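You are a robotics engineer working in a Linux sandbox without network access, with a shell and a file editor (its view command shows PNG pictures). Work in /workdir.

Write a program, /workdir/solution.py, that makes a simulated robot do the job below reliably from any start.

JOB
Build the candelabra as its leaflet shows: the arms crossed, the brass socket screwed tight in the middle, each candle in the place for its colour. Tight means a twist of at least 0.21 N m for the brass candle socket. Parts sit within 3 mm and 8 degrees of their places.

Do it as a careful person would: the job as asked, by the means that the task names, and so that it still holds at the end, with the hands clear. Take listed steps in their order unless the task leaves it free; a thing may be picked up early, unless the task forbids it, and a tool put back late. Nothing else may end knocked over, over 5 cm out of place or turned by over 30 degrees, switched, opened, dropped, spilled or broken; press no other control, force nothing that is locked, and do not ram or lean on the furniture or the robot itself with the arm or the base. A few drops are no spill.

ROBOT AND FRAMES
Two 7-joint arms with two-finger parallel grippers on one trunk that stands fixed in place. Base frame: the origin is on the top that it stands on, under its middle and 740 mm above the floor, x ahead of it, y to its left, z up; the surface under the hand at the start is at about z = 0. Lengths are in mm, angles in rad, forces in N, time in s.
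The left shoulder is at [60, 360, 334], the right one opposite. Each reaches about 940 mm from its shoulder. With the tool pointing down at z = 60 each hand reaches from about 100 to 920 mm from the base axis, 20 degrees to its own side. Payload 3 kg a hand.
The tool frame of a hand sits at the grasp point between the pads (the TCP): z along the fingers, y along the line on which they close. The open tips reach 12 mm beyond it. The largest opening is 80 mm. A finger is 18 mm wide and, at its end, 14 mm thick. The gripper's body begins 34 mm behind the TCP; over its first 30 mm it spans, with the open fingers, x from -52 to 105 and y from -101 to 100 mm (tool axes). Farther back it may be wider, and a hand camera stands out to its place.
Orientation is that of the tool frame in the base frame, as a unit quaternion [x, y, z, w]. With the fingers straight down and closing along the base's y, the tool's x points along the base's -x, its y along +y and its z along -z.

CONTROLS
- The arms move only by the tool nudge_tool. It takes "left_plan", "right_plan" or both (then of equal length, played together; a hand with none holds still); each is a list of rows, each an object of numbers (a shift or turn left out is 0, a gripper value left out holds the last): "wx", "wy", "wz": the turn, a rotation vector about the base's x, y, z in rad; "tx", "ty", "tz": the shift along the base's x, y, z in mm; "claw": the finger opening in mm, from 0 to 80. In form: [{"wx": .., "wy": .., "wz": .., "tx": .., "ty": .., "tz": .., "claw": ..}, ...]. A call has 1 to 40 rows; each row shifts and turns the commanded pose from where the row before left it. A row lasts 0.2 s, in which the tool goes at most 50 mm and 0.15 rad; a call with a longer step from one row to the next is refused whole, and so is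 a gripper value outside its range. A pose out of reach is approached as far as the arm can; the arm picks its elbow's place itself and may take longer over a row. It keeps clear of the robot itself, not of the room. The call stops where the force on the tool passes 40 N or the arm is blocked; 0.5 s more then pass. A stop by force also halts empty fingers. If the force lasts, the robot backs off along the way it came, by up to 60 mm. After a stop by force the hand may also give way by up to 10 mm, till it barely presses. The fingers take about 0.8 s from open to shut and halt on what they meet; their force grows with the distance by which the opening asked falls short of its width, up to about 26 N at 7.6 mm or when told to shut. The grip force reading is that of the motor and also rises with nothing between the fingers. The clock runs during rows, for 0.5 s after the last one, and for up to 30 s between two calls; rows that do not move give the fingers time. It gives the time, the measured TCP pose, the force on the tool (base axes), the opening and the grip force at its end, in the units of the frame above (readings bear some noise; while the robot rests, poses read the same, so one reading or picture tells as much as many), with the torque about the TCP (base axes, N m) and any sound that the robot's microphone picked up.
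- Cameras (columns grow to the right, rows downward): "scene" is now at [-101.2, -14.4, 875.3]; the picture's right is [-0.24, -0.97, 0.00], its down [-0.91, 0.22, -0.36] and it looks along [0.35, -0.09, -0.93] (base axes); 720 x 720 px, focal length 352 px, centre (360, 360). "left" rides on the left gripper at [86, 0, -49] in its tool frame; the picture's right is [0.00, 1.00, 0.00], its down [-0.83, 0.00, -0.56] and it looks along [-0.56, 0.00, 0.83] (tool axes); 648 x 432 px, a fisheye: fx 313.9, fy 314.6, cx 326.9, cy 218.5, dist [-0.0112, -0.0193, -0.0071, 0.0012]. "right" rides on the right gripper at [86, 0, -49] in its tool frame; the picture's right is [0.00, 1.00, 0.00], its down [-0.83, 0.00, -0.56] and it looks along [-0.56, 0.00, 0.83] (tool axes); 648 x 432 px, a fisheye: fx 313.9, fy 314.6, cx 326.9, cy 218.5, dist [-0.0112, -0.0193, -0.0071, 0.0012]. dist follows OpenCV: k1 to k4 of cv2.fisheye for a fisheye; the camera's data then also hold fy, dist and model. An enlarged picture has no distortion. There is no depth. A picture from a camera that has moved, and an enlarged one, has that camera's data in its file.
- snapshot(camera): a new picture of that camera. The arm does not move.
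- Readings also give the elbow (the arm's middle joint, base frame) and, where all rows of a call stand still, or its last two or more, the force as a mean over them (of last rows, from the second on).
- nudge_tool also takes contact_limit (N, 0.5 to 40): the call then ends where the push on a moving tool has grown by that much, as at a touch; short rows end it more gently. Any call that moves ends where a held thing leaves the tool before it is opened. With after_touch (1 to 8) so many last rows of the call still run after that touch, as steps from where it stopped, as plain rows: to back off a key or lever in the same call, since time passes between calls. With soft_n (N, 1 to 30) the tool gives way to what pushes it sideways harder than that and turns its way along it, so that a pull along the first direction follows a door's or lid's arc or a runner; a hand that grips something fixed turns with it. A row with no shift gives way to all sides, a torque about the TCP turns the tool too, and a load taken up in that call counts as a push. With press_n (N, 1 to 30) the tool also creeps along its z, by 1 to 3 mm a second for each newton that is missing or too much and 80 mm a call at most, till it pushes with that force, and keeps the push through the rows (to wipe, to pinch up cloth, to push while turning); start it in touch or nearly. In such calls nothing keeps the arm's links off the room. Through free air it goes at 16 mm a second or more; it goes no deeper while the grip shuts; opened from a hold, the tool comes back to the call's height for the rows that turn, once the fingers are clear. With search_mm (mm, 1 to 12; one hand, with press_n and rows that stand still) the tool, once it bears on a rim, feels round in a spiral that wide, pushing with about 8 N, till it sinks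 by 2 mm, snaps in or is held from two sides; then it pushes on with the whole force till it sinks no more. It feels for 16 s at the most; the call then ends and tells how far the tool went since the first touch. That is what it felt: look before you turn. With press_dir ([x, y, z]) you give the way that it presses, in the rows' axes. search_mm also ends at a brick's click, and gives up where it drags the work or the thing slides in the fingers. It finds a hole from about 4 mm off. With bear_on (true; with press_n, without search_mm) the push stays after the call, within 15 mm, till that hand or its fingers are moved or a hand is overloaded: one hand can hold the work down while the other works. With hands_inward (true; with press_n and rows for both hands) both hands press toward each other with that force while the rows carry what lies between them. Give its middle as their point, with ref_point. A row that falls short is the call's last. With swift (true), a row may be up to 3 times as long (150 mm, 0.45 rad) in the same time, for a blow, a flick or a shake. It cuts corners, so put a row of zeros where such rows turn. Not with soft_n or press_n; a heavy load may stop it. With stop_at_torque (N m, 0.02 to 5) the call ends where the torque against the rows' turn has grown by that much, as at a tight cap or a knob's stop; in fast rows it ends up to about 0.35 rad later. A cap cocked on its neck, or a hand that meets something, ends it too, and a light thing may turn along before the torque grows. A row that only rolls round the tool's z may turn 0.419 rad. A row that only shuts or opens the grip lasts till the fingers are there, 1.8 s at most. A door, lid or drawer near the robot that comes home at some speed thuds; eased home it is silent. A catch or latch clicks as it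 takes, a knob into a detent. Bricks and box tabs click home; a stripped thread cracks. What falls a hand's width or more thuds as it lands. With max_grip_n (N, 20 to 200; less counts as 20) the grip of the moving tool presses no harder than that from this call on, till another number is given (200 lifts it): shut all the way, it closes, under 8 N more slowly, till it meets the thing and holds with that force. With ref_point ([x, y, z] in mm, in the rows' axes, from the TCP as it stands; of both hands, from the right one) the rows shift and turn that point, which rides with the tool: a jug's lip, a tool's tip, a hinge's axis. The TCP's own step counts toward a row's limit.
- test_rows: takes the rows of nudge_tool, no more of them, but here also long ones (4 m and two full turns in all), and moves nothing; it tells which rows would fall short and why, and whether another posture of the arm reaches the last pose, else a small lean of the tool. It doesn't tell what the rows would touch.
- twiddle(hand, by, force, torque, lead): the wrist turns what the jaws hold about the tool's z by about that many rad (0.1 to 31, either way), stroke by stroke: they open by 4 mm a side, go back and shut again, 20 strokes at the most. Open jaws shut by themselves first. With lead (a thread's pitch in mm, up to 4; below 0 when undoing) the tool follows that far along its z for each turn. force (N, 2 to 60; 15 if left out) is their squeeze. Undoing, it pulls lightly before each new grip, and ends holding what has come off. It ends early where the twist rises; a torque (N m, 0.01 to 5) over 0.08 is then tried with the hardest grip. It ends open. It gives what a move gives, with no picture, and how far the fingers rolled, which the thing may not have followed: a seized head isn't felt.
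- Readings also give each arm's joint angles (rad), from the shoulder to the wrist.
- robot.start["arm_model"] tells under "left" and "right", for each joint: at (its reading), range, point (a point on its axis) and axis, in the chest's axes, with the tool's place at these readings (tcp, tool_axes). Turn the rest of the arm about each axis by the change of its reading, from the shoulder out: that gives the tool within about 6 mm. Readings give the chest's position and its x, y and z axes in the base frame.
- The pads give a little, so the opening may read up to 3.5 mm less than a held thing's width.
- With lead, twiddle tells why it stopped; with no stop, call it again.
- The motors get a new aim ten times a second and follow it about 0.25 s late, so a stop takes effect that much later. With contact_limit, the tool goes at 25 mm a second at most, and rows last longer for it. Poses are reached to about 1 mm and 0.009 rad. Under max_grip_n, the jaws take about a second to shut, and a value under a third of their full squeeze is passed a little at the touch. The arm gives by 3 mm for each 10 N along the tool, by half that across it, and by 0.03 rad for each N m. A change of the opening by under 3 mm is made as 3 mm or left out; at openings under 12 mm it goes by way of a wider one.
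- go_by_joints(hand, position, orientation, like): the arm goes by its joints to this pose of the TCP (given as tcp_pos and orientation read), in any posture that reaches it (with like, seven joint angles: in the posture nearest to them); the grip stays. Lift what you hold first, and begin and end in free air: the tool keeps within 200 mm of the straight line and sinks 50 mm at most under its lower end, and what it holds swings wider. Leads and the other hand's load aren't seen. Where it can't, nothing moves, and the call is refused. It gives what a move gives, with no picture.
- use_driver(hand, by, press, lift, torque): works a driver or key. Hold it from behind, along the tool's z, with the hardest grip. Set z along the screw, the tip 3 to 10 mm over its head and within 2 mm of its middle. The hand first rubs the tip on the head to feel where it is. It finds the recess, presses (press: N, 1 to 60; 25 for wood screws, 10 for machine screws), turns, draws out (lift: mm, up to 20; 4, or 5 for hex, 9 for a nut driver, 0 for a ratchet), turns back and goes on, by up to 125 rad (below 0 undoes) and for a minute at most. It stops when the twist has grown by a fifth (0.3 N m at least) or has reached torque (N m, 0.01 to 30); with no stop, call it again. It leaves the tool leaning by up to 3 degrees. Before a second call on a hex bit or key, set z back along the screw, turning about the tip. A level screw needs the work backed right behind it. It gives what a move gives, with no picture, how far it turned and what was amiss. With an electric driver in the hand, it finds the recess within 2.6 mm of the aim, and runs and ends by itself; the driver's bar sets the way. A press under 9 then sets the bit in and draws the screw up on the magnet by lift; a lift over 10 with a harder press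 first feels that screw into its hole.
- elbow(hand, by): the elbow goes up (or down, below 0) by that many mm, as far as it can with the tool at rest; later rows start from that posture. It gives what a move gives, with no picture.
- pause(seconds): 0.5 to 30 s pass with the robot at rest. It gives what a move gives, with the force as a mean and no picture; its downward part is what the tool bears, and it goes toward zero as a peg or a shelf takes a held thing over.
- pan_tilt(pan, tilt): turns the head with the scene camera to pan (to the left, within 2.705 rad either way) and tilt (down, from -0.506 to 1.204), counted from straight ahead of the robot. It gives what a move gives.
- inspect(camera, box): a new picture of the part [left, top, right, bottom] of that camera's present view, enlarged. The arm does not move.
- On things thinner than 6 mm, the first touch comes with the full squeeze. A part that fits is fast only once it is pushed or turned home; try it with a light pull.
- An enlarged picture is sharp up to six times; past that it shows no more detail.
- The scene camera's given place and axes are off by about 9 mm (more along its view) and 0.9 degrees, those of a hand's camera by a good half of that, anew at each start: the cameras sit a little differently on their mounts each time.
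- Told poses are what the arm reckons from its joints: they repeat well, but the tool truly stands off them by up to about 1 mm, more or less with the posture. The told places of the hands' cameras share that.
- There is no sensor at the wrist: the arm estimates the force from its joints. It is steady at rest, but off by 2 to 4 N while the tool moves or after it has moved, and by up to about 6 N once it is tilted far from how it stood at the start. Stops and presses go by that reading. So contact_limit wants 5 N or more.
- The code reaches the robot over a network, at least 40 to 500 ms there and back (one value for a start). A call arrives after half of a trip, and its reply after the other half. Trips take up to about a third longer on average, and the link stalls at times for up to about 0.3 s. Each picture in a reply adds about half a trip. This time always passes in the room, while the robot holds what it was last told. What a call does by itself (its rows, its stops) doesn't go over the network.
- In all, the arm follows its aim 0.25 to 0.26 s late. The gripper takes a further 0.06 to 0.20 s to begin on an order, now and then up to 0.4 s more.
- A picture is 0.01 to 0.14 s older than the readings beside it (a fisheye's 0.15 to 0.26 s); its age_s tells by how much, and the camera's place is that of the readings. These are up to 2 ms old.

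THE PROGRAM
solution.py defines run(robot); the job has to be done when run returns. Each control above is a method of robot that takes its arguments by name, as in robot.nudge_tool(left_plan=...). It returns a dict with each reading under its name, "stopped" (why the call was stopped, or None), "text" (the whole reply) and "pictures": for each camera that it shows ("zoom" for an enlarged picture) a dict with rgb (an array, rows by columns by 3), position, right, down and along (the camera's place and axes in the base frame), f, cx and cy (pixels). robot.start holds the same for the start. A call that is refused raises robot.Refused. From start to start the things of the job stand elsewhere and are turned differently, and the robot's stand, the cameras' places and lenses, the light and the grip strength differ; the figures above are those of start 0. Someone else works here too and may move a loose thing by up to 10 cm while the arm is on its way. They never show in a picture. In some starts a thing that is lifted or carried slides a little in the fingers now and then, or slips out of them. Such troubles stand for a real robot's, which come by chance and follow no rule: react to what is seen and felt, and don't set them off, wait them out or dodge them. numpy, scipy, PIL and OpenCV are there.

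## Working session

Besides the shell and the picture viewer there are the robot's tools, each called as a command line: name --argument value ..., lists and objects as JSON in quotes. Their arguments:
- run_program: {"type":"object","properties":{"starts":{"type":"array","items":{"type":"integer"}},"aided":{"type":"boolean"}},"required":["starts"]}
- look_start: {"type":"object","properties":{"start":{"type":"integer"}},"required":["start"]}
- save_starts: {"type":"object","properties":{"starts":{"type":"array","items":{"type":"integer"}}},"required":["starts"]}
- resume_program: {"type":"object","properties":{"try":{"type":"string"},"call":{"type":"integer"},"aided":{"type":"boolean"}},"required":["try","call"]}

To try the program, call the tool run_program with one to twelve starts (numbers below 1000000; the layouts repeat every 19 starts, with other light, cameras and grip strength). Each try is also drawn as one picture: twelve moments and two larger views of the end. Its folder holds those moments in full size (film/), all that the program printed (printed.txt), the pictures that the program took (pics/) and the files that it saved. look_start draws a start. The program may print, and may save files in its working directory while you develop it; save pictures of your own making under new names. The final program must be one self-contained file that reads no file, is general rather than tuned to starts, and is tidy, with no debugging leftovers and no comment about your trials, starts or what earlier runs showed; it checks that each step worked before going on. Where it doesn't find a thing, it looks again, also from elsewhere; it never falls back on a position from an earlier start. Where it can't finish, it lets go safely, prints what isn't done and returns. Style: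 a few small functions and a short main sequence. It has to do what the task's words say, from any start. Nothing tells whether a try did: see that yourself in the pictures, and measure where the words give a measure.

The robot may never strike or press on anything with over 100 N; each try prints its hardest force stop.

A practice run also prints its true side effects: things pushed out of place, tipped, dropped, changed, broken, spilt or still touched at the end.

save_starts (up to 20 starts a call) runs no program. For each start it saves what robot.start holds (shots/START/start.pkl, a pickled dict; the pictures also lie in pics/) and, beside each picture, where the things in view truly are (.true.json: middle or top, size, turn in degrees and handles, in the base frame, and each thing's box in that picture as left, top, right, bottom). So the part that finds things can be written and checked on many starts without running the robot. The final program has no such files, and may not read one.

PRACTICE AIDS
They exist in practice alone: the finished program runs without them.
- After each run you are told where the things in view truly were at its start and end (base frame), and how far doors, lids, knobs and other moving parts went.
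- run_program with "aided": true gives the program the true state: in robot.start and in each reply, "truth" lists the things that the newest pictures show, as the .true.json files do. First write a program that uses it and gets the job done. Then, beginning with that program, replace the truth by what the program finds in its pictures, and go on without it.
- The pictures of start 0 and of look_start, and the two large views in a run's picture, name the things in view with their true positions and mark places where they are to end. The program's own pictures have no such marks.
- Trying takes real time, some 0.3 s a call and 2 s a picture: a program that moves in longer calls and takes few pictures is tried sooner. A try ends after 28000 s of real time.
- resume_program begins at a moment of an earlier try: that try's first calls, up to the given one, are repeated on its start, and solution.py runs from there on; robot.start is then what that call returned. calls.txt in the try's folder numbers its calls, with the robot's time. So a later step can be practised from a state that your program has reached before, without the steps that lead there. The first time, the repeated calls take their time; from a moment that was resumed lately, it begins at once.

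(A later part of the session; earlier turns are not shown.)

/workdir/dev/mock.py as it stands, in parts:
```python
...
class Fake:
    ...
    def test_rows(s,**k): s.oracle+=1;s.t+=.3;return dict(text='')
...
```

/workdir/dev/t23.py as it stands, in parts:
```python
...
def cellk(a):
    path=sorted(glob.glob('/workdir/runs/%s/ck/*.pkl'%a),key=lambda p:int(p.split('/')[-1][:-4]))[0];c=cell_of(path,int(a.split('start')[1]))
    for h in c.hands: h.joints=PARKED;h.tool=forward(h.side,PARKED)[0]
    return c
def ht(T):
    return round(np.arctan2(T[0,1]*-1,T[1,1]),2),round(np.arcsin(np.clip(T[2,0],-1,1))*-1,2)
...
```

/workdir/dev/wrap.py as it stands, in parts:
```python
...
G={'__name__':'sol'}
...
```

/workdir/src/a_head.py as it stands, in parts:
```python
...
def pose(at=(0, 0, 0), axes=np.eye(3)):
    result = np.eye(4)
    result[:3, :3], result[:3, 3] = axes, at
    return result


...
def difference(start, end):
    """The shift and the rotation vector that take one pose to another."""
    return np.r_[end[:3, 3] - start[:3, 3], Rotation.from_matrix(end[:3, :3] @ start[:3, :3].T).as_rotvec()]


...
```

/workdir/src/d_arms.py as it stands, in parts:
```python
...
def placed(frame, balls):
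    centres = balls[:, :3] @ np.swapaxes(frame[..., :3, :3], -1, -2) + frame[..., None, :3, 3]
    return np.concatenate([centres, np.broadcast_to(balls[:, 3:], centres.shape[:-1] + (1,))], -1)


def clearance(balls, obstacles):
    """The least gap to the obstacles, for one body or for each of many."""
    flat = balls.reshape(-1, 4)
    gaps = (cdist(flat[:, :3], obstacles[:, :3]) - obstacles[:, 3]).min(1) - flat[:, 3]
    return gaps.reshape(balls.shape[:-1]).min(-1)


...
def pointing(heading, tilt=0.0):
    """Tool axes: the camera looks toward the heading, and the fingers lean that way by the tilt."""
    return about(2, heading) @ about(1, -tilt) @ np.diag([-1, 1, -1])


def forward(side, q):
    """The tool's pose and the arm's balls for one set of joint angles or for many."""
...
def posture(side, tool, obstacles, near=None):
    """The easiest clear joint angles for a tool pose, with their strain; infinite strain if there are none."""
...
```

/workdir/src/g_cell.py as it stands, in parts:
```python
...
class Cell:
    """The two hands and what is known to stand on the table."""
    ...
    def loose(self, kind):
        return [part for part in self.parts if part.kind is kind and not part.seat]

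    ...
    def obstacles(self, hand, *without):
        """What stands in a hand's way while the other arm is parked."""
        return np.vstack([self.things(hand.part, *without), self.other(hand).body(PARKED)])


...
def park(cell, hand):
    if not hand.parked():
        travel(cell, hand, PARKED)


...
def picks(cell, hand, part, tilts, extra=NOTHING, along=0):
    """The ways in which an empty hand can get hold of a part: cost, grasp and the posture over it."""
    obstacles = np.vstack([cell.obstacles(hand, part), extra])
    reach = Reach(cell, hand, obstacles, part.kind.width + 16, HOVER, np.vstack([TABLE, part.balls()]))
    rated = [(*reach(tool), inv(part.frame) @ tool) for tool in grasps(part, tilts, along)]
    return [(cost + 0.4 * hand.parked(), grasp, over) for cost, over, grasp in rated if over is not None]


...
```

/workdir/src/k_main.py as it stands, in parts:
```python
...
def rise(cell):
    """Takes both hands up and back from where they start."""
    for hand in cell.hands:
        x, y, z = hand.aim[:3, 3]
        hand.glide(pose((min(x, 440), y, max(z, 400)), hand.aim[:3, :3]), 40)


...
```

```bash
cd /workdir; cat dev/wrap.py; cat dev/s; cat dev/w; cat dev/mock.py; cat dev/load.py dev/t20.py dev/t23.py dev/ed.py; cat dev/t17.py; ls runs | head -100; df -h . | tail -1
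```

```text
"""development wrapper: loads src/, logs calls and fits"""
import glob,time,pickle,os,traceback,numpy as np,cv2
np.set_printoptions(suppress=True,precision=2,linewidth=220)
G={'__name__':'sol'}
import sys,types
mod=types.ModuleType('sol');sys.modules['sol']=mod;G=mod.__dict__
for f in sorted(glob.glob('/workdir/src/*.py')): exec(compile(open(f).read(),f,'exec'),G)
S=types.SimpleNamespace(n=0,t=0,out=None,t0=time.time(),views=0,fits=[])
def say(*a):
    if S.out is None: S.out=open('log.txt','w')
    print('%4d %6.1f|'%(S.n,S.t),*a,file=S.out,flush=True)
class Robot:
    def __init__(s,robot): s.r=robot;s.start=robot.start;s.Refused=robot.Refused
    def __getattr__(s,name):
        def call(**k):
            if S.t>S.cap: raise Capped()
            side=k.get('hand') or next((h for h in('left','right') if h+'_plan' in k),None) or getattr(s,'last')
            s.__dict__['last']=side
            d={a:(np.round(b,2).tolist() if isinstance(b,(list,float)) else b) for a,b in k.items() if not a.endswith('_plan') and a not in('hand','orientation','like')}
            if side and side+'_plan' in k:
                P=k[side+'_plan'];d['rows']=len(P);d['by']=np.array([sum(r.get(c,0) for r in P) for c in('tx','ty','tz','wx','wy','wz')])
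                if any('claw' in r for r in P): d['claw']=[round(r['claw'],1) for r in P if 'claw' in r][-1]
            try: r=getattr(s.r,name)(**k)
            except s.r.Refused as e: S.n+=1;say(name,side,d,'REFUSED',e);raise
            S.n+=1;S.t=r.get('time',S.t)
            for p in (r.get('pictures') or {}).values(): p['n']=S.n
            extra=[l for l in r['text'].split('\n') if l and not l.startswith(('left_','right_','chest','head','time','left joints allow','right joints allow'))]
            if name=='test_rows':
                if 'no clear posture' in r['text']: say('oracle no',side[0],d['by'])
                return r
            extra=[l for l in extra if not (r['stopped'] and l in str(r['stopped']))]
            if name in('inspect','snapshot') or name=='pause' and k['seconds']<1: return r
            if 'time' in r and side: say(name[:5],side[0],' '.join('%s=%s'%kv for kv in d.items()),'->',r[side+'_tcp_pos'],'F',r[side+'_ft_force'],'T',r[side+'_wrist_torque'],'gap',r[side+'_finger_gap'],r[side+'_finger_force'],
                ('q %s'%np.array(r[side+'_joint angles'])) if name in('go_by_joints','twiddle') else '',('STOPPED '+str(r['stopped']).replace('the force on the tool changed by as much as was asked; the commanded pose now lies on the row\'s line, as far along as the tool got','contact')) if r['stopped'] else '',' / '.join(extra))
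            else: say(name,side,d,' / '.join(extra)[:300])
            return r
        return call
    last=None
V=G['View'];init=V.__init__
def vinit(s,p,m): init(s,p,m);s.n=p.get('n',0);s.picture=p
V.__init__=vinit
def draw(view,shape,frame,name):
    im=view.rgb.copy()
    for u in G['model_edges'](shape,frame,view)[2]: cv2.circle(im,(int(u[0]*16),int(u[1]*16)),20,(0,255,0),-1,cv2.LINE_AA,4)
    cv2.putText(im,'%d %s'%(view.n,name),(5,28),0,.9,(255,255,0),2);os.makedirs('ov',exist_ok=True);S.views+=1
    cv2.imwrite('ov/%04d_%d.jpg'%(view.n,S.views),im[...,::-1])
def describe(T): return '%s yaw %.3f lean %.3f'%(T[:3,3],G['yaw_of'](T),G['lean_of'](T))
def keep(tag,view,**k):
    p={a:b for a,b in view.picture.items() if a!='rgb'};p['jpg']=cv2.imencode('.jpg',view.rgb,[1,95,cv2.IMWRITE_JPEG_SAMPLING_FACTOR,cv2.IMWRITE_JPEG_SAMPLING_FACTOR_444])[1]
    with open('log.pkl','ab') as f: pickle.dump(dict(tag=tag,pic=p,frame=view.frame,cover=view.cover,**k),f)
class Capped(Exception): pass
S.cap=2100
def guarded(main):
    def run(robot):
        try: main(Robot(robot))
        except Exception: say(traceback.format_exc());print(traceback.format_exc()[-150:])
        finally: say('real',round(time.time()-S.t0),'cpu',round(time.process_time()))
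    return run
def trace():
    fit0,refine0=G['fit'],G['refine'];depth=[0]
    names={id(v.shape):k for k,v in G.items() if isinstance(v,G['Kind'])}
    def caller():
        f=sys._getframe(2)
        while f.f_code.co_name in('measure','<listcomp>','<genexpr>'): f=f.f_back
        return f.f_code.co_name
    def fit(shape,frames,view,*a,**k):
        depth[0]+=1;T,s=fit0(shape,frames,view,*a,**k);depth[0]-=1;c=caller();name=names.get(id(shape),'peg');S.best=max(S.best,s) if c=='identify' else 0
        if c not in QUIET:
            say('   fit',c,name,'pic',view.n,describe(T),'moved',T[:3,3]-frames[0][:3,3],'seen %.2f'%s);draw(view,shape,T,'%s %s %.2f'%(c,name,s));keep(c,view,name=name,T=T,guess=frames[0],seen=s)
        return T,s
    def refine(shape,frame,views,*a,**k):
        T,s=refine0(shape,frame,views,*a,**k)
        if not depth[0]:
            c=caller();name=names.get(id(shape),'peg')
            if c not in QUIET: say('   refine',c,name,describe(T),'moved',T[:3,3]-frame[:3,3],'seen %.2f'%s);draw(views[-1],shape,T,'%s %s %.2f'%(c,name,s));keep(c+'_near',views[-1],name=name,T=T,guess=frame,seen=s)
        return T,s
    G['fit'],G['refine']=fit,refine
QUIET={'identify'}
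def _identify(hand,overview,blob,kinds,f=G['identify']):
    p=f(hand,overview,blob,kinds);tint=G['tint_within'](overview,blob)
    say('   blob',overview.on_level(G['box_centre'](blob),15)[:2],tint,p and (p.kind.name,describe(p.frame),'%.2f'%S.best));S.best=0;return p
G['identify']=_identify;S.best=0
import builtins
def _print(*a):
    say('PRINT',*a)
    if not a[0].startswith('Setback'): builtins.print(' '.join(map(str,a))[:110])
G['print']=_print
trace()

def checkpoint(cell,tag=''):
    os.makedirs('ck',exist_ok=True);names={v:k for k,v in G.items() if isinstance(v,G['Kind'])}
    st=dict(n=S.n,tag=tag,room=cell.room,parts=[(names[p.kind],p.frame,G['STEPS'].index(p.seat) if p.seat else None) for p in cell.parts],
      hands=[dict(mount=h.mount,aim=h.aim,lens=h.lens,camera=h.camera,hold=h.hold,part=None if h.part is None else cell.parts.index(h.part)) for h in cell.hands])
    for h in st['hands']: h['lens']={**h['lens'],'rgb':np.broadcast_to(np.uint8(0),(432,648,3))[:,:,:0].copy()}
    pickle.dump(st,open('ck/%d.pkl'%S.n,'wb'));say('CHECKPOINT',S.n,tag)
def restore(robot,run,n):
    st=pickle.load(open(glob.glob('/workdir/runs/%s*/ck/%d.pkl'%(run,n))[0],'rb'));S.n=st['n']
    start=dict(robot.start)
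    if 'left_tcp_pos' not in start: start=robot.r.pause(seconds=.5);S.n+=1
    robot.start={**start,'pictures':{s:h['lens'] for s,h in zip(G['SIDES'],st['hands'])}}
    cell=G['Cell'](robot);cell.room=st['room'];cell.parts=[G['Part'](G[k],f,None if s is None else G['STEPS'][s]) for k,f,s in st['parts']]
    for h,d in zip(cell.hands,st['hands']):
        h.__dict__.update(d);h.part=None if d['part'] is None else cell.parts[d['part']]
    return cell

def _tw(view,polygon,f=G['tint_within']):
    t=f(view,polygon)
    if sys._getframe(1).f_code.co_name=='candles_in': say('   tint',t)
    return t
G['tint_within']=_tw

def traced(name,text):
    f=G[name]
    def g(*a,**k):
        say(name.upper(),text(*a,**k));return f(*a,**k)
    G[name]=g
traced('fill',lambda cell,seat:'%d %s'%(G['STEPS'].index(seat),seat.kind.name))
traced('screw',lambda *a:'');traced('recover',lambda *a:'');traced('withdraw',lambda *a:'')
traced('set_aside',lambda cell,part,*a:'%s %s'%(part.kind.name,describe(part.frame)))
traced('take',lambda cell,m:'%s %s cost %.1f at %s -> %s'%(m.hand.side,m.part.kind.name,m.cost,m.part.frame[:2,3],m.goal[:3,3]))
def _mr(cell,f=G['make_room']):
    checkpoint(cell,'surveyed');f(cell)
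G['make_room']=_mr
def _re(cell,foot,f=G['rehearse']):
    c=f(cell,foot);say('   rehearse',describe(foot),'%.2f'%c);return c
G['rehearse']=_re
#!/bin/bash
# s run [from to]: story of a run
awk -v a=${2:-0} -v b=${3:-99999} '$1+0>=a && $1+0<=b' /workdir/runs/$1/log.txt | grep "PRINT\|FILL\|TAKE\|SCREW\|rehearse\|Error\|INJECT\|search_mm" | sed 's/  */ /g; s/\[ /[/g; s/ \]/]/g; s/^ \?\([0-9]*\) [0-9.]*|/\1/; s/ lean 0.000//; s/PRINT Setback:/!!/; s/ cost / /; s/\(\.\)[0-9][0-9]\?\([] ]\)/\2/g; s/\.\([] ]\)/\1/g' | cut -c1-${4:-95}
#!/bin/bash
# w run from to [width] : very compact log
awk -v a=${2:-0} -v b=${3:-99999} '$1+0>=a && $1+0<=b' /workdir/runs/$1/log.txt | grep -v "blob\|tint\|candles_in" | sed 's/ T \[[^]]*\]//; s/  */ /g; s/\[ /[/g; s/ \]/]/g; s/position=//; s/contact_limit/cl/; s/rows=[0-9]* //; s/ -\?0\. -\?0\. -\?0\.\]/]/; s/by=\[0 0 0 0 0 0\] //; s/stopped in row/row/; s/^ \?\([0-9]*\) [0-9.]*|/\1/; s/nudge //; s/ yaw -\?0.000//; s/ lean 0.000//; s/ pic [0-9]*//; s/,//g; s/go_by_joints/go/; s/ (left hand)//; s/ (right hand)//' | cut -c1-${4:-170}
"""kinematic dry run: python mock.py run_dir ..."""
import glob,sys,pickle,numpy as np
np.set_printoptions(suppress=True,precision=2,linewidth=170)
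for f in sorted(glob.glob('/workdir/src/*.py')): exec(compile(open(f).read(),f,'exec'),globals())
import time,json,builtins
class Refused(Exception): pass
class Fake:
    Refused=Refused
    def __init__(s,k):
        s.start=pickle.load(open('/workdir/shots/%d/start.pkl'%(k%19),'rb'));s.t=0;s.n=0;s.oracle=0;s.hits=[];s.turned=0
        s.q={h:np.array(s.start[h+'_joint angles']) for h in SIDES};s.gap={h:80. for h in SIDES}
        s.tool={h:pose(s.start[h+'_tcp_pos'],Rotation.from_quat(s.start[h+'_orientation']).as_matrix()) for h in SIDES}
    def reply(s,stopped=None):
        s.n+=1;r=dict(stopped=stopped,text='')
        for h in SIDES: r.update({h+'_tcp_pos':s.tool[h][:3,3],h+'_orientation':Rotation.from_matrix(s.tool[h][:3,:3]).as_quat(),h+'_joint angles':s.q[h],h+'_ft_force':[0,0,0],h+'_wrist_torque':[0,0,0],h+'_finger_gap':s.gap[h]})
        return r
    def check(s,h,tool,q,what):
        c=s.cell;hand=next(x for x in c.hands if x.side==h)
        body=np.vstack([forward(h,q)[1],placed(tool,PALM)])
        g=clearance(body,np.vstack([TABLE,c.things(hand.part,c.handled),c.other(hand).body()]))
        if g<0: s.hits.append((s.n,what,round(float(g)),tool[:3,3].round(),[p.kind.name for p in c.parts if clearance(body,p.balls())<0],int(clearance(body[:,None],np.vstack([TABLE,c.things(hand.part,c.handled),c.other(hand).body()])).argmin())))
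    def go_by_joints(s,hand,position,orientation,like):
        like=np.array(like)
        for q in np.linspace(s.q[hand],like,8): s.check(hand,forward(hand,q)[0],q,'joints')
        s.t+=1.8+abs(like-s.q[hand]).max()*.9;s.q[hand]=like;s.tool[hand]=pose(position,Rotation.from_quat(orientation).as_matrix());return s.reply()
    def nudge_tool(s,left_plan=None,right_plan=None,**k):
        h='left' if left_plan else 'right';T=s.tool[h];stop=None
        for r in left_plan or right_plan:
            d=np.array([r.get(c,0) for c in('tx','ty','tz','wx','wy','wz')]);assert norm(d[:3])<=50 and norm(d[3:])<=.15,d
            T=pose(T[:3,3]+d[:3],turn(d[3:])@T[:3,:3]);s.t+=.2
            if 'claw' in r: s.gap[h]=r['claw'] or s.gripped(h);s.t+=.7
            if 'stop_at_torque' in k:
                s.turned-=d[5]
                if s.turned>25: stop='torque';break
        qs=inverse(h,T)
        if not len(qs): s.hits.append((s.n,'unreachable',0))
        else:
            q=posture(h,T,TABLE,s.q[h])[0]
            if q is None or abs(q-s.q[h]).max()>1 and 'stop_at_torque' not in k and abs(yaw_of(T@inv(s.tool[h])))<.3: s.hits.append((s.n,'jump',s.q[h].round(2),None if q is None else q.round(2)));q=qs[abs(qs-s.q[h]).max(1).argmin()]
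            s.q[h]=q
        s.tool[h]=T;s.check(h,T,s.q[h],'nudge');s.t+=1;return s.reply(stop)
    def gripped(s,h): return min(s.cell.parts,key=lambda p:norm(carry(p.frame,(0,0,p.kind.grip))-s.tool[h][:3,3])).kind.width-1
    def pause(s,seconds): s.t+=seconds+.5;return s.reply()
    def test_rows(s,**k): s.oracle+=1;s.t+=.3;return dict(text='')
def locate(hand,part): pass
def measure_peg(cell,hand,seat,goal): hand.robot.t+=6;return raised(goal,-seat.drop)
def sighted(hand,kind,place): return place
def orient(cell):
    if not next(lookouts(cell,cell.foot.middle()),None): raise Setback('no lookout')
def track_foot(cell):
    if not next(vantages(cell,cell.ready_first(),lambda hand:[cell.foot.frame[:3,3]]),None): raise Setback('no vantage')
def survey(cell,kinds): cell.parts+=[p for p in cell.all if p not in cell.parts]
def prepare(cell):
    r=cell.hands[0].robot;r.cell=cell;rise(cell);cell.room=ST['room'];cell.all=[Part(globals()[n],f) for n,f,s in ST['parts']];survey(cell,0)
    n=ST['room'][:,3].argmax();cell.room=np.vstack([TRUNK,ST['room'][n]+(7*OLD,0,0,0),ST['room'][n+1:]])
_sa=set_aside
def set_aside(cell,part,*a):
    was=part.frame[:2,3];_sa(cell,part,*a);print('  aside',part.kind.name,was.round(),'->',part.frame[:2,3].round(),'lies' if part.lies() else '')
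_re=rehearse
def rehearse(cell,foot):
    c=_re(cell,foot);print('  rehearse',foot[:2,3].round(),round(yaw_of(foot),2),round(c,2));return c
_po=put_on
def put_on(cell,move,seat): _po(cell,move,seat);LOG.append('%s%.1f'%(move.hand.side[0],move.cost))
_ps=plan_stroke
def plan_stroke(cell,socket):
    m=_ps(cell,socket);print('  stroke',m and (m.hand.side,round(difference(socket.frame,m.goal)[5],2),round(m.cost,1)));return m
if __name__=='__main__':
    for a in sys.argv[1:]:
        k=int(a.split('start')[1]);paths=sorted(glob.glob('/workdir/runs/%s/ck/*.pkl'%a))
        ST=pickle.load(open(paths[-1] if a.startswith('012') else paths[0],'rb'));LOG=[];OLD=a<'016'
        print('==',a);r=Fake(k);t=time.process_time();run(r)
        print('  ',' '.join(LOG));print('   sim %d s, calls %d, oracle %d, cpu %d s'%(r.t,r.n,r.oracle,time.process_time()-t),'hits',*r.hits[:8],sep='\n      ')
import glob,sys,pickle,numpy as np,cv2,types
sys.path.insert(0,'/workdir/dev')
from mont import mont
np.set_printoptions(suppress=True,precision=2,linewidth=170)
for f in sorted(glob.glob('/workdir/src/*.py')): exec(compile(open(f).read(),f,'exec'),globals())
def overlay(view,items,size=None,crop=None):
    im=view.rgb.copy()
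    for (shape,frame),col in zip(items,[(0,255,0),(255,0,255),(255,255,0),(0,255,255)]*9):
        for u in model_edges(shape,frame,view)[2]: cv2.circle(im,(int(u[0]*16),int(u[1]*16)),24,col,-1,cv2.LINE_AA,4)
    return im
def mountof(m): return pose(m[:3],turn(m[3:]))
def log(run):
    L=[];f=open('/workdir/runs/%s/log.pkl'%run,'rb')
    while f.peek(1): L.append(pickle.load(f))
    if isinstance(L[0],list): L=L[0]
    for l in L:
        l['pic']['rgb']=cv2.imdecode(l['pic']['jpg'],1);v=View(l['pic'],np.eye(4));l['mount']=inv(v.told)@l['frame'];l['view']=View(l['pic'],l['mount'])
    return L
from load import *
import json
def pic(run,name):
    p=json.load(open('/workdir/runs/%s/pics/%s.json'%(run,name)));p['rgb']=cv2.imread('/workdir/runs/%s/pics/%s.png'%(run,name))[...,::-1].copy();return p
if __name__=='__main__':
  print(open('/workdir/runs/017_start12/pics/013_zoom.json').read()[:600])
class H:
    def __init__(s,z): s.z=z
    def look(s,*a): return s.z
def pairs(run):
    names=sorted(os.path.basename(f)[:-4] for f in glob.glob('/workdir/runs/%s/pics/*.png'%run))
    ov=None
    for n in names[3:]:
        if n.endswith('zoom'): yield ov,n
        else: ov=n
import os
from dry import *
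def cellk(a):
    path=sorted(glob.glob('/workdir/runs/%s/ck/*.pkl'%a),key=lambda p:int(p.split('/')[-1][:-4]))[0];c=cell_of(path,int(a.split('start')[1]))
    for h in c.hands: h.joints=PARKED;h.tool=forward(h.side,PARKED)[0]
    return c
def ht(T):
    return round(np.arctan2(T[0,1]*-1,T[1,1]),2),round(np.arcsin(np.clip(T[2,0],-1,1))*-1,2)
if __name__=='__main__':
  for a,kind in(('017_start8',ROUND_BEAD),('017_start14',SHORT_ARM),('017_start7',LONG_ARM),('017_start3',LONG_ARM)):
    c=cellk(a);p=c.loose(kind)[0];print(a,p.frame[:2,3],yaw_of(p.frame))
    for h in c.hands:
        for cost,g,q in sorted(picks(c,h,p,TILTS),key=lambda x:x[0])[:6]:
            T=p.frame@g;tool,arm=forward(h.side,q);ob=np.vstack([TABLE,c.obstacles(h)])
            print(' ',h.side,round(cost,1),ht(T),q,'room %.0f own %.0f'%(clearance(np.vstack([arm,placed(tool,PALM)]),ob),own_room(h.side,tool,arm)))
def sub(f,a,b):
    f='/workdir/src/'+f+'.py';s=open(f).read(); assert s.count(a)==1,(f,a,s.count(a)); open(f,'w').write(s.replace(a,b))
def cut(f,a,b,new):
    f='/workdir/src/'+f+'.py';s=open(f).read(); i=s.index(a); j=s.index(b,i) if b else len(s); open(f,'w').write(s[:i]+new+s[j:])
from dry import *
from t16 import plot
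ims=[]
for a in sys.argv[1:]:
    path=sorted(glob.glob('/workdir/runs/%s/ck/*.pkl'%a),key=lambda p:int(p.split('/')[-1][:-4]))[0];k=int(a.split('start')[1]);cell=cell_of(path,k)
    im=plot(cell,.55);cv2.putText(im,str(k),(5,25),0,.9,(0,0,0),2);ims.append(im)
mont(ims,2)
002_start0
003_start0
003_start13
003_start3
003_start7
004_start0
005_start0
006_start0
007_start0
008_start0
009_start0
010_start0
011_start0
011_start1
011_start17
011_start4
012_start0
012_start5
013_start0
014_start0
015_start11
015_start16
015_start2
015_start5
015_start6
015_start9
016_start0
016_start1
016_start2
016_start3
017_start1
017_start10
017_start12
017_start14
017_start3
017_start4
017_start7
017_start8
018_start0
018_start11
019_start19
019_start21
019_start22
019_start27
019_start29
019_start32
019_start34
019_start36
019_start37
/dev/vda        252G  4.5G   77G   6% /
```

```bash
cd /workdir/dev; cat dry.py t16.py mont.py; python t17.py 019_start27 019_start29 019_start32 019_start34 019_start36 019_start37; ls /workdir/shots | tr '\n' ' '; ls /workdir/shots/0 /workdir/shots/0/pics
```

```text
from load import *
import time
class R:
    Refused=Exception
    def __init__(s,k): s.start=pickle.load(open('/workdir/shots/%d/start.pkl'%k,'rb'))
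def cell_of(path,k):
    st=pickle.load(open(path,'rb'));cell=Cell(R(k%19));cell.room=st['room']
    cell.parts=[Part(globals()[n],f,None if s is None else STEPS[s]) for n,f,s in st['parts']]
    return cell
if __name__=='__main__':
    cell=cell_of('/workdir/runs/012_start0/ck/130.pkl',0)
    cell.parts=[p for p in cell.parts if not p.seat]
    for yaw in(0,np.pi/2):
        t=time.time();print(rehearse(cell,cell.foot.frame@upright((0,0,0),yaw)),time.time()-t)
    t=time.time();print([p.kind.name for p in cell.parts if p.kind not in(FOOT,RACK) and hemmed_in(cell,p)],time.time()-t)
from dry import *
import sys
def plot(cell,size=1.0):
    im=np.full((int(800*size),int(1500*size),3),255,np.uint8)
    f=lambda p:(int((750-p[1])*size),int((720-p[0])*size))
    for b in cell.room[cell.room[:,3]<1000]: cv2.circle(im,f(b),int(b[3]*size),(200,200,200) if b[2]>120 else (120,120,120),1)
    for b in finished(cell.foot.frame): cv2.circle(im,f(b),int(b[3]*size),(255,200,200),1)
    for p in cell.parts:
        for b in p.balls(): cv2.circle(im,f(b),int(b[3]*size),tuple(int(min(255,c*450)) for c in p.kind.tint),-1)
    return im
if __name__=='__main__':
    ims=[]
    for a in sys.argv[1:]:
        path=sorted(glob.glob('/workdir/runs/%s/ck/*.pkl'%a))[0];k=int(a.split('start')[1]);cell=cell_of(path,k)
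        im=plot(cell,.5);cv2.putText(im,str(k),(5,25),0,.9,(0,0,0),2);ims.append(im)
        print(k,[(p.kind.name,p.frame[:2,3],round(np.arctan2(p.frame[1,2],p.frame[0,2]),2)) for p in cell.parts if p.kind is BRASS_SOCKET])
    mont(ims,2)
import sys,pickle,cv2,numpy as np
def mont(ims,cols,size=None,out='/workdir/dev/a.png'):
    if size: ims=[cv2.resize(im,(size,int(size*im.shape[0]/im.shape[1])),interpolation=cv2.INTER_AREA) for im in ims]
    H=max(i.shape[0] for i in ims);W=max(i.shape[1] for i in ims)
    rows=(len(ims)+cols-1)//cols;m=np.zeros((rows*H,cols*W,3),np.uint8)
    for k,im in enumerate(ims): m[k//cols*H:k//cols*H+im.shape[0],k%cols*W:k%cols*W+im.shape[1]]=im
    cv2.imwrite(out,m[...,::-1])
if __name__=='__main__':
    L=pickle.load(open(sys.argv[1]+'/log.pkl','rb'))
    mont([l['pic']['rgb'] for l in L if l['tag'] in sys.argv[4:]],int(sys.argv[2]),int(sys.argv[3]))
0 1 10 11 12 13 14 15 16 17 18 2 3 4 5 6 7 8 9 /workdir/shots/0:
pics
start.pkl

/workdir/shots/0/pics:
000_left.json
000_left.png
000_left.true.json
000_right.json
000_right.png
000_right.true.json
000_scene.json
000_scene.png
000_scene.true.json
```

View /workdir/dev/a.png

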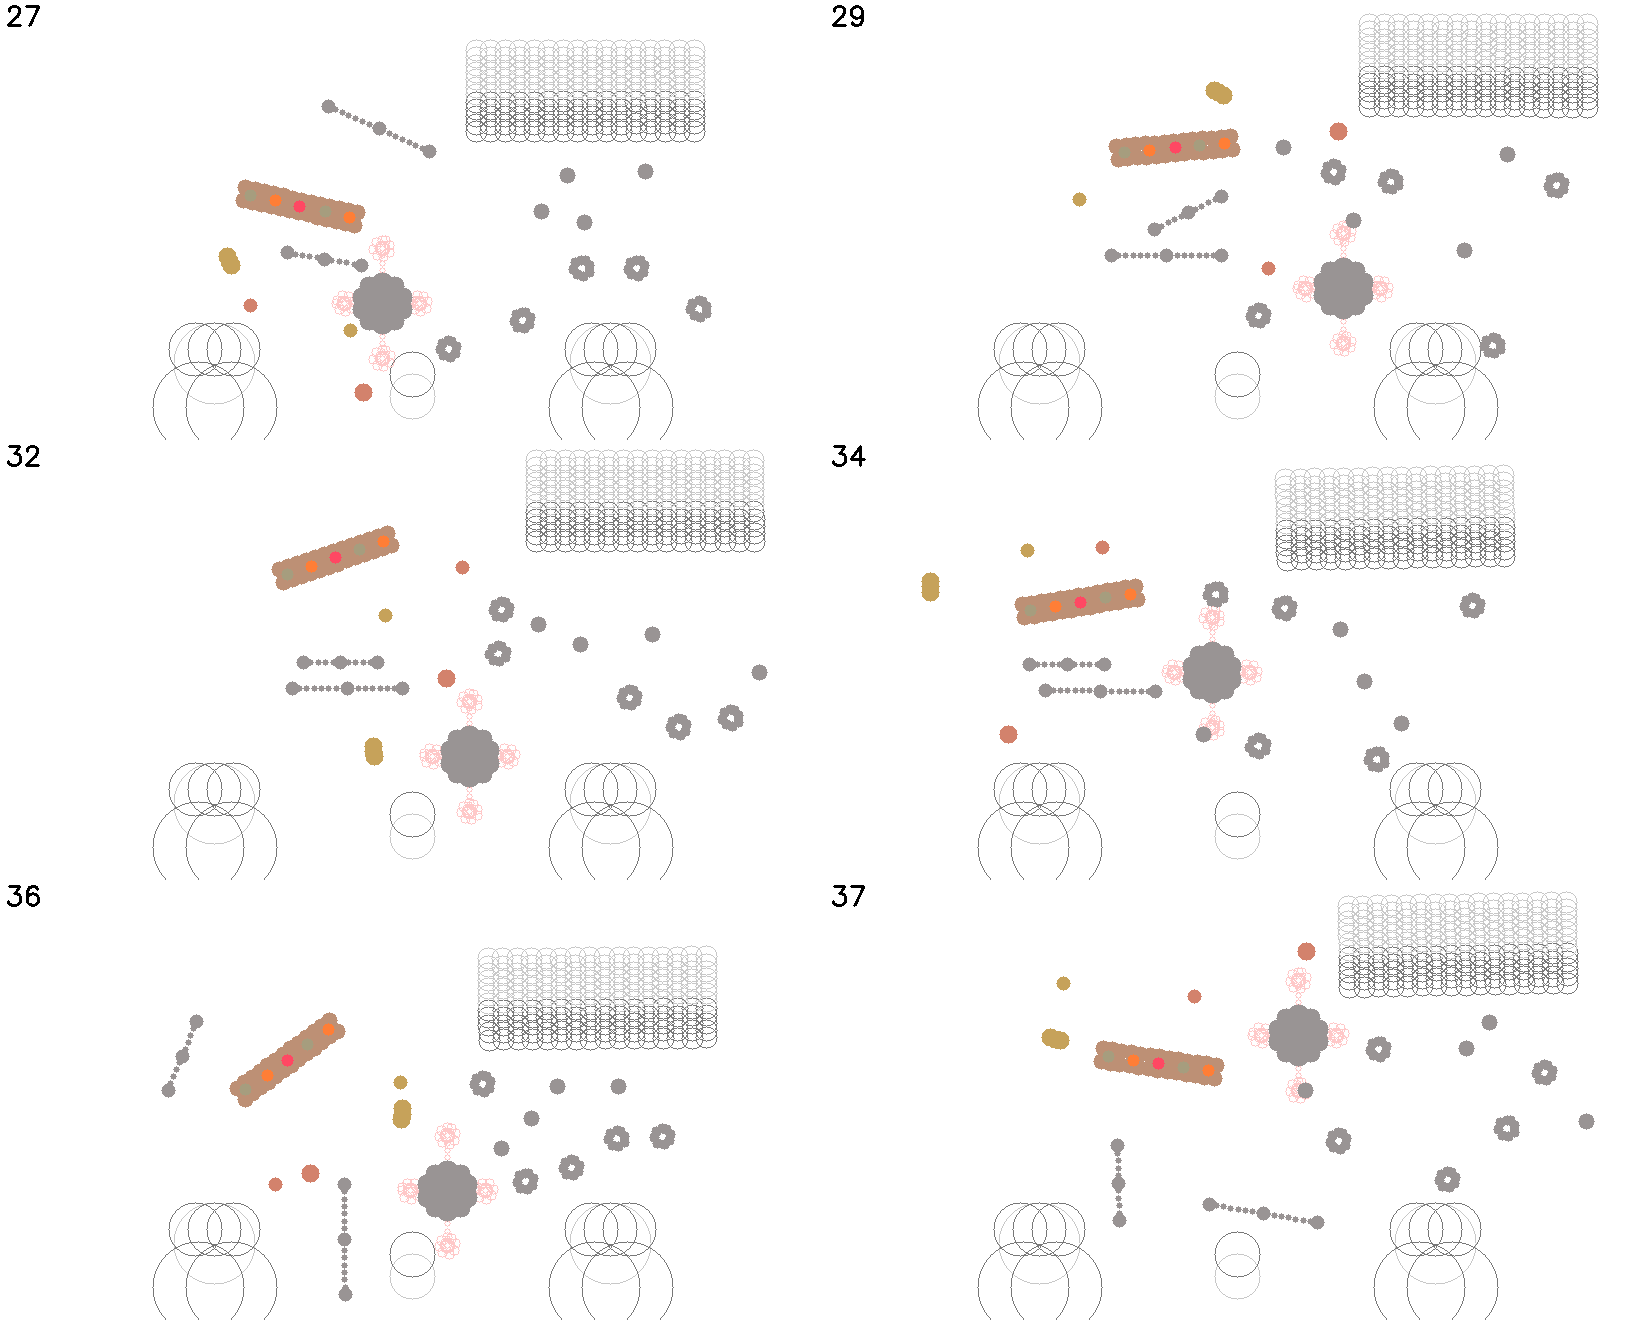

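```bash
cd /workdir; dev/s 019_start27 | head -30; grep -c "oracle no" runs/019_start*/log.txt; grep -n "oracle no" runs/019_start27/log.txt | head -12 | cut -c1-120
```

```text
22 !! the foot is not where it was
81 FILL 0 long bead
116 rehearse [167 55 0] yaw -0.332 inf
116 rehearse [167 55 0] yaw 1.239 inf
116 rehearse [270 -120 0] yaw 0.000 1.33
120 TAKE left foot 1 at [167 55] -> [270 -120 0]
138 rehearse [270 -119 0] yaw 0.447 1.46
138 rehearse [270 -119 0] yaw 2.018 1.16
150 TAKE left round bead 5 at [5 88] -> [510 220 0]
172 TAKE left short arm 4 at [248 159] -> [510 360 0]
190 TAKE left drip pan 4 at [85 -65] -> [210 100 0]
209 TAKE left brass socket 10 at [227 326] -> [430 400 0]
235 TAKE right silver socket 3 at [335 -233] -> [350 -380 0]
587 !! no way to move the long bead
596 FILL 0 long bead
602 !! no way to move the long bead
611 FILL 0 long bead
613 !! no way to move the long bead
622 FILL 0 long bead
731 !! could not find: red candle
739 FILL 0 long bead
814 !! could not find: red candle
822 FILL 0 long bead
901 !! could not find: red candle
909 FILL 0 long bead
952 !! no way to move the long bead
961 FILL 0 long bead
969 !! no way to move the long bead
969 PRINT Not done (gave up after eight tries): long bead, long arm, round bead, short arm, bra
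runs/019_start19/log.txt:15
runs/019_start21/log.txt:0
runs/019_start22/log.txt:8
runs/019_start27/log.txt:16
runs/019_start29/log.txt:0
runs/019_start32/log.txt:0
runs/019_start34/log.txt:47
runs/019_start36/log.txt:0
runs/019_start37/log.txt:14
207: 253  393.2| oracle no r [-184.24  674.05  -55.27    0.97   -0.26    2.46]
208: 254  393.2| oracle no r [-184.46  673.75  -55.27    0.87   -0.36    2.22]
209: 255  393.2| oracle no r [-184.09  674.4   -55.27    1.06   -0.14    2.69]
210: 260  393.2| oracle no r [-184.76  673.52  -55.27    0.78   -0.45    1.98]
211: 267  393.2| oracle no r [-185.11  673.38  -55.27    0.68   -0.52    1.74]
213: 277  405.4| oracle no l [-204.07 -499.36 -561.06   -0.52   -0.36    2.39]
214: 280  405.4| oracle no l [-205.09 -501.12 -561.06   -0.5     0.09    0.86]
215: 539  405.4| oracle no r [-180.35  975.89 -561.06    0.5     0.09   -0.86]
216: 553  405.4| oracle no l [-180.35 -613.12 -511.06    0.29    0.62   -2.71]
463: 945 1127.2| oracle no r [-162.84  745.47 -346.32   -0.59    0.77   -1.7 ]
464: 946 1127.2| oracle no r [-163.22  744.83 -346.32   -0.4     0.99   -2.17]
465: 947 1127.2| oracle no r [-163.86  744.46 -346.32   -0.15    1.19   -2.63]
```

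```bash
cd /workdir; dev/s 019_start34 | head -20; echo; dev/s 019_start37 | head; echo; dev/s 019_start29 | head -12
```

```text
68 FILL 0 long bead
109 rehearse [298 46 0] yaw 0.098 1.18
109 rehearse [298 46 0] yaw 1.669 1.35
139 TAKE left round bead 7 at [185 416] -> [530 80 0]
147 !! the fingers met something beside the round bead
155 FILL 0 long bead
163 rehearse [297 46 0] yaw 0.094 1.60
163 rehearse [297 46 0] yaw 1.664 1.61
171 TAKE left round bead 8 at [184 416] -> [530 80 0]
178 !! the fingers met something beside the round bead
186 FILL 0 long bead
195 rehearse [297 46 0] yaw 0.121 1.60
195 rehearse [297 46 0] yaw 1.692 1.67
205 TAKE left round bead 9 at [185 415] -> [530 80 0]
212 !! the fingers met something beside the round bead
219 FILL 0 long bead
263 rehearse [296 45 0] yaw 0.089 1.46
263 rehearse [296 45 0] yaw 1.660 1.73
269 TAKE left round bead 9 at [185 416] -> [530 80 0]
274 !! the fingers met something beside the round bead

70 FILL 0 long bead
111 rehearse [436 -110 0] yaw 0.033 1.51
111 rehearse [436 -110 0] yaw 1.604 1.03
347 !! no way to move the drip pan
352 FILL 0 long bead
356 rehearse [437 -110 0] yaw 1.539 1.49
356 rehearse [437 -110 0] yaw 3.110 1.85
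384 !! no way to move the drip pan
388 FILL 0 long bead
392 rehearse [437 -110 0] yaw 1.584 1.45

28 !! the foot is not where it was
87 FILL 0 long bead
181 rehearse [195 -194 0] yaw -0.663 inf
181 rehearse [195 -194 0] yaw 0.908 inf
181 rehearse [270 -140 0] yaw 0.000 1.26
185 TAKE left foot 0 at [195 -194] -> [270 -140 0]
202 rehearse [269 -140 0] yaw -0.265 1.66
202 rehearse [269 -140 0] yaw 1.306 2.38
208 TAKE right drip pan 1 at [406 -174] -> [390 -380 0]
222 !! no way to move the drip pan
226 FILL 0 long bead
237 rehearse [269 -140 0] yaw -0.261 2.03
```

```bash
cd /workdir; dev/w 019_start34 105 148 230 | cut -c1-260; grep "test_rows\|oracle" runs/019_start37/log.txt | cut -c1-120
```

```text
105 CHECKPOINT 105 surveyed
107 go_by l [296.81 46.22 183.0] -> [296.6 45.5 182.7] F [-1.0 -0.3 2.5] gap 79.9 0.0 q [0.78 -0.19 0.15 2.73 0.05 0.6 0.76] 
109 fit orient_stem peg [298.12 46.01 -0.02] yaw 0.098 moved [1.31 -0.21 -0.02] seen 0.80
109 rehearse [298.12 46.01 0.] yaw 0.098 1.18
109 rehearse [298.12 46.01 0.] yaw 1.669 1.35
109 SET_ASIDE round bead [185.12 416.35 0.]
112 oracle no l [-111.32 370.77 -165.09 -0.26 -0.13 -1.96]
133 oracle no l [-110.95 370.13 -165.09 -0.38 0.02 -2.99]
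136 oracle no l [-110.97 369.94 -165.09 0.37 -0.07 2.98]
137 oracle no l [-111.16 370.66 -165.09 -0.29 -0.1 -2.22]
139 TAKE left round bead cost 7.4 at [185.12 416.35] -> [530. 80. 0.]
140 l claw=49.0 -> [296.7 45.8 182.6] F [-0.8 -0.2 2.4] gap 48.8 0.1 
141 go_by l [545.68 349.66 265.2] -> [546.0 350.0 264.9] F [-1.7 0.4 1.2] gap 48.8 0.1 q [0.01 -0.09 0.01 2.36 0.02 0.88 0.39] 
142 go_by l [403.29 792.6 357.48] -> [402.6 793.0 357.7] F [-1.2 0.2 2.2] gap 48.8 0.0 q [-0.68 -0. -0.22 2. -0. 1.15 0.] 
143 go_by l [431.4 728.46 163.56] -> [430.9 728.1 163.1] F [0.0 0.0 1.8] gap 48.8 0.1 q [-0.33 0.16 -0.45 2.44 -1.28 0.38 -0.36] 
144 go_by l [185.77 416.72 67.91] -> [185.3 416.5 67.7] F [-0.1 -0.3 0.0] gap 48.8 0.0 q [0.29 0.33 -0.94 2.87 -2.51 -0.39 -0.76] 
146 fit locate ROUND_BEAD [185.18 415.82 0.21] moved [0.05 -0.53 0.21] seen 0.78
147 l by=[0.05 -0.53 -27.79] -> [185.9 416.4 55.1] F [-0.5 -0.4 1.8] gap 48.8 0.1 left hand out of reach approached as far as the arm can: row 2 (row 2: the arm would meet the robot's body; short by 13.0 mm and 0.0 rad)
147 PRINT Setback: the fingers met something beside the round bead
147 RECOVER 
148 l by=[0. 0. 12.81] -> [185.6 416.3 67.9] F [-1.8 -0.5 0.4] gap 48.8 0.0 
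 117  148.9| oracle no r [-194.14  412.74 -568.05    0.54   -0.19   -1.89]
 122  148.9| oracle no r [-194.28  413.09 -568.05    0.54   -0.12   -1.63]
 127  148.9| oracle no r [-194.28  411.65 -568.05    0.5    -0.46   -2.64]
 233  148.9| oracle no r [ -42.16  394.5  -518.05    0.23    0.45    0.93]
 237  148.9| oracle no r [ -42.11  394.88 -518.05    0.29    0.41    0.67]
 313  148.9| oracle no r [ -61.97  533.79 -518.05    0.11    0.53    1.44]
 441  309.9| oracle no r [-194.33  412.68 -568.05    0.54   -0.19   -1.89]
 442  309.9| oracle no r [-194.47  411.59 -568.05    0.5    -0.46   -2.64]
 443  309.9| oracle no r [-194.47  413.03 -568.05    0.54   -0.12   -1.63]
 478  344.8| oracle no r [-268.25  328.38 -119.      0.      0.      1.53]
 589  381.2| oracle no r [  98.98 -419.73    0.99    0.16   -0.2    -0.78]
 670  474.4| oracle no r [-194.39  413.27 -568.05    0.54   -0.12   -1.63]
 671  474.4| oracle no r [-194.25  412.92 -568.05    0.54   -0.19   -1.89]
 672  474.4| oracle no r [-194.39  411.83 -568.05    0.5    -0.46   -2.64]
```

```bash
cd /workdir/dev; cat > t30.py <<'E'
from t23 import *
T2=(0,0.25,0.4,0.5,0.6,-0.25,-0.5,-0.7,-0.8,-0.9,-1.0,-1.1,-1.2)
def near(c,kind,xy): return min(c.loose(kind),key=lambda p:norm(p.frame[:2,3]-xy))
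for a,kind,xy in(('019_start34',ROUND_BEAD,(185,416)),('019_start27',LONG_BEAD,(166,295)),('019_start37',PAN,(175,-381)),('019_start29',PAN,(90,-465)),('019_start29',PAN,(147,-40)),('019_start34',PAN,(140,-250))):
    c=cellk(a);p=near(c,kind,xy);print(a,kind.name,p.frame[:2,3])
    for h in c.hands:
        W=picks(c,h,p,T2)
        for cost,g,q in sorted(W,key=lambda x:x[0])[:5]:
            T=p.frame@g;ob=np.vstack([TABLE,c.obstacles(h,p)]);lo=posture(h.side,T,ob)[0];tool,arm=forward(h.side,lo)
            print(' ',len(W),h.side,round(cost,1),ht(T),lo,'room %.0f wrist %.0f palm %.0f'%(clearance(np.vstack([arm,placed(tool,PALM)]),ob),clearance(arm[1:2],COLUMNS[h.side])-94,clearance(placed(tool,PALM),np.vstack(list(COLUMNS.values())))-28))
E
python t30.py
```

```text
019_start34 round bead [185.12 416.35]
  35 left 4.2 (np.float64(0.79), np.float64(-0.9)) [-0.55  0.35 -0.02  2.86  0.23  0.84 -0.03] room 6 wrist 14 palm 7
  35 left 4.4 (np.float64(1.05), np.float64(-0.9)) [-0.54  0.35 -0.12  2.87  0.45  0.85 -0.09] room 6 wrist 9 palm 8
  35 left 4.9 (np.float64(-0.0), np.float64(-0.9)) [-0.22  0.35 -0.02  2.86 -0.24  0.83  0.01] room 6 wrist 13 palm 8
  35 left 5.3 (np.float64(-0.26), np.float64(-0.9)) [-0.46  0.36  0.26  2.87 -0.57  0.88  0.15] room 6 wrist 9 palm 8
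  35 left 5.4 (np.float64(1.31), np.float64(-0.9)) [-0.07  0.44 -0.58  2.87  0.86  1.   -0.29] room 6 wrist 9 palm 9
019_start27 long bead [165.26 294.77]
  19 right 4.7 (np.float64(2.88), np.float64(0.5)) [ 0.77  0.97  0.61  1.71  0.    0.64 -1.71] room 11 wrist 343 palm -3
  19 right 4.7 (np.float64(2.09), np.float64(0.5)) [ 0.84  0.88  0.53  1.96 -0.02  0.07 -0.93] room 15 wrist 276 palm -3
  19 right 4.8 (np.float64(2.88), np.float64(0.6)) [ 0.68  1.03  0.71  1.7  -0.01  0.66 -1.75] room 3 wrist 345 palm 4
  19 right 5.0 (np.float64(3.14), np.float64(0.6)) [ 0.87  1.    0.51  1.54  0.17  0.9  -2.05] room 3 wrist 377 palm 3
  19 right 5.0 (np.float64(-1.05), np.float64(-1.0)) [1.14 0.8  0.19 1.86 1.95 0.61 0.47] room 5 wrist 307 palm 5
  17 left 5.2 (np.float64(-1.05), np.float64(-1.0)) [ 0.77  0.38  0.02  2.84 -0.27  0.93  0.03] room 5 wrist 17 palm 5
  17 left 6.2 (np.float64(-1.31), np.float64(-1.0)) [ 0.91  0.37  0.01  2.87 -0.42  0.91  0.05] room 5 wrist 8 palm 4
  17 left 6.6 (np.float64(-1.05), np.float64(-0.9)) [ 0.82  0.31 -0.04  2.91 -0.27  0.82  0.01] room 12 wrist -3 palm -6
  17 left 6.8 (np.float64(-0.79), np.float64(-1.0)) [ 0.71  0.38 -0.04  2.83 -0.1   0.93 -0.01] room 4 wrist 22 palm 5
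  17 left 7.4 (np.float64(-0.26), np.float64(-0.9)) [0.34 0.31 0.06 2.9  0.13 0.83 0.01] room 10 wrist 1 palm -6
019_start37 drip pan [ 175.19 -382.13]
  10 right 7.4 (np.float64(-0.26), np.float64(-0.9)) [-0.22  0.34 -0.    2.9   0.05  0.8  -0.01] room 5 wrist -2 palm -13
  10 right 7.4 (np.float64(-0.52), np.float64(-0.9)) [-0.39  0.34  0.04  2.91  0.17  0.79 -0.01] room 5 wrist -5 palm -13
  10 right 7.5 (np.float64(-0.0), np.float64(-0.9)) [-0.05  0.34 -0.04  2.9  -0.08  0.8  -0.01] room 5 wrist -3 palm -13
  10 right 7.5 (np.float64(0.26), np.float64(-0.9)) [ 0.03  0.34 -0.01  2.91 -0.26  0.79  0.03] room 5 wrist -7 palm -12
  10 right 8.3 (np.float64(-0.79), np.float64(-0.9)) [-0.42  0.34 -0.03  2.92  0.38  0.79 -0.07] room 5 wrist -10 palm -12
019_start29 drip pan [  91.67 -464.55]
019_start29 drip pan [146.12 -38.63]
  50 right 1.6 (np.float64(0.52), np.float64(-0.5)) [ 1.24  0.35 -0.01  2.6   0.54  0.66  0.19] room 23 wrist 110 palm 175
  50 right 1.7 (np.float64(0.52), np.float64(-0.25)) [0.73 0.34 0.46 2.76 0.   0.27 0.65] room 19 wrist 55 palm 161
  50 right 2.3 (np.float64(2.36), np.float64(0.25)) [ 0.47  0.52  0.38  2.64 -1.8  -0.07  0.25] room 11 wrist 82 palm 124
  50 right 2.3 (np.float64(-2.88), np.float64(0.25)) [ 0.58  0.37  0.56  2.79 -0.03  0.2  -2.25] room 24 wrist 45 palm 149
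  50 right 2.5 (np.float64(-2.88), np.float64(-0.0)) [ 0.76  0.37  0.29  2.74 -1.19  0.11 -1.19] room 22 wrist 57 palm 136
  49 left 1.4 (np.float64(-2.88), np.float64(-0.0)) [ 0.96  0.42  0.26  2.6  -0.69  0.17 -1.01] room 22 wrist 104 palm 136
  49 left 1.5 (np.float64(-2.88), np.float64(0.25)) [ 0.62  0.48  0.57  2.64 -0.07  0.13 -1.67] room 11 wrist 91 palm 149
  49 left 1.5 (np.float64(2.36), np.float64(0.25)) [ 0.75  0.47  0.49  2.5  -0.25  0.46 -2.47] room 9 wrist 138 palm 124
  49 left 2.0 (np.float64(-1.05), np.float64(-0.5)) [1.25 0.49 0.06 2.31 0.13 0.83 0.15] room 19 wrist 197 palm 106
  49 left 2.0 (np.float64(2.36), np.float64(-0.0)) [ 1.13  0.4   0.13  2.63 -0.43  0.13 -2.25] room 8 wrist 96 palm 136
019_start34 drip pan [ 139.21 -253.61]
  21 right 5.4 (np.float64(1.31), np.float64(-0.9)) [ 1.12  0.35 -0.02  2.87 -0.22  0.82  0.01] room 5 wrist 9 palm 3
  21 right 6.0 (np.float64(1.05), np.float64(-0.9)) [ 1.02  0.35 -0.03  2.86 -0.05  0.83 -0.01] room 5 wrist 13 palm 3
  21 right 6.0 (np.float64(1.57), np.float64(-0.9)) [ 1.07  0.35  0.11  2.88 -0.46  0.84  0.09] room 5 wrist 4 palm 4
  21 right 7.2 (np.float64(1.31), np.float64(-0.8)) [ 0.72  0.31  0.28  2.93 -0.43  0.75  0.15] room 13 wrist -8 palm -8
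  21 right 7.3 (np.float64(1.57), np.float64(-0.8)) [ 0.43  0.37  0.58  2.92 -0.78  0.86  0.29] room 13 wrist -6 palm -5
  22 left 3.6 (np.float64(-1.83), np.float64(0.5)) [ 1.02  0.78  0.38  2.16 -0.03 -0.19 -0.57] room 8 wrist 218 palm 5
  22 left 3.8 (np.float64(-1.57), np.float64(0.5)) [ 1.29  0.75  0.14  2.17  0.01 -0.26 -0.21] room 8 wrist 212 palm 5
  22 left 4.1 (np.float64(-1.57), np.float64(0.4)) [ 1.33  0.72  0.11  2.14  0.01 -0.11 -0.19] room 15 wrist 227 palm -1
  22 left 4.2 (np.float64(-1.83), np.float64(0.4)) [ 1.12  0.74  0.3   2.13 -0.   -0.05 -0.53] room 19 wrist 232 palm -1
  22 left 4.7 (np.float64(-2.09), np.float64(0.5)) [ 0.83  0.83  0.55  2.13 -0.01 -0.05 -0.93] room 8 wrist 230 palm 7
```

```bash
cd /workdir; cp solution.py dev/sol_019.py; cp -r src dev/src_019; cat > solution.py <<'E'
import sys,os; sys.path.insert(0,'/workdir/dev')
os.environ['OMP_NUM_THREADS']=os.environ['OPENBLAS_NUM_THREADS']='1'
import wrap; from wrap import say,describe,checkpoint
globals().update({k:v for k,v in wrap.G.items() if not k.startswith('__') and k!='print'})
K=int(os.getcwd().split('start')[-1])%19
import pickle,time
def run(robot):
    cell=Cell(robot);rise(cell)
    for h in cell.hands: park(cell,h)
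    jobs=[(side,phi,h+off,t) for side in(0,1) for phi in np.radians([-100,-70,-35,0,35,70,100]) for off in(0,.5,-.5,1,-1)
          for h,ts in((0,(-.5,-.7,-.9,-1.,-1.1)),(np.pi,(0,.25,.4,.5,.6))) for t in ts if side==0 or phi>-1]
    out=[];texts=[];t0=time.time()
    for side,phi,h,t in jobs[K::12]:
        hand=cell.hands[side];lo,hi=85.,213.
        for _ in range(6):
            r=(lo+hi)/2;T=pose((60+r*np.cos(phi),-360+r*np.sin(phi),15),pointing(phi+h,t))
            x=robot.test_rows(**{hand.side+'_plan':[row(difference(hand.aim,T))]})['text'];texts.append((side,T,x))
            if 'no clear posture' in x: lo=r
            else: hi=r
        out.append((side,phi,h,t,hi))
        if time.time()-t0>900: break
    pickle.dump((out,texts),open('oracle.pkl','wb'))
E
```

```text
(no output)
```

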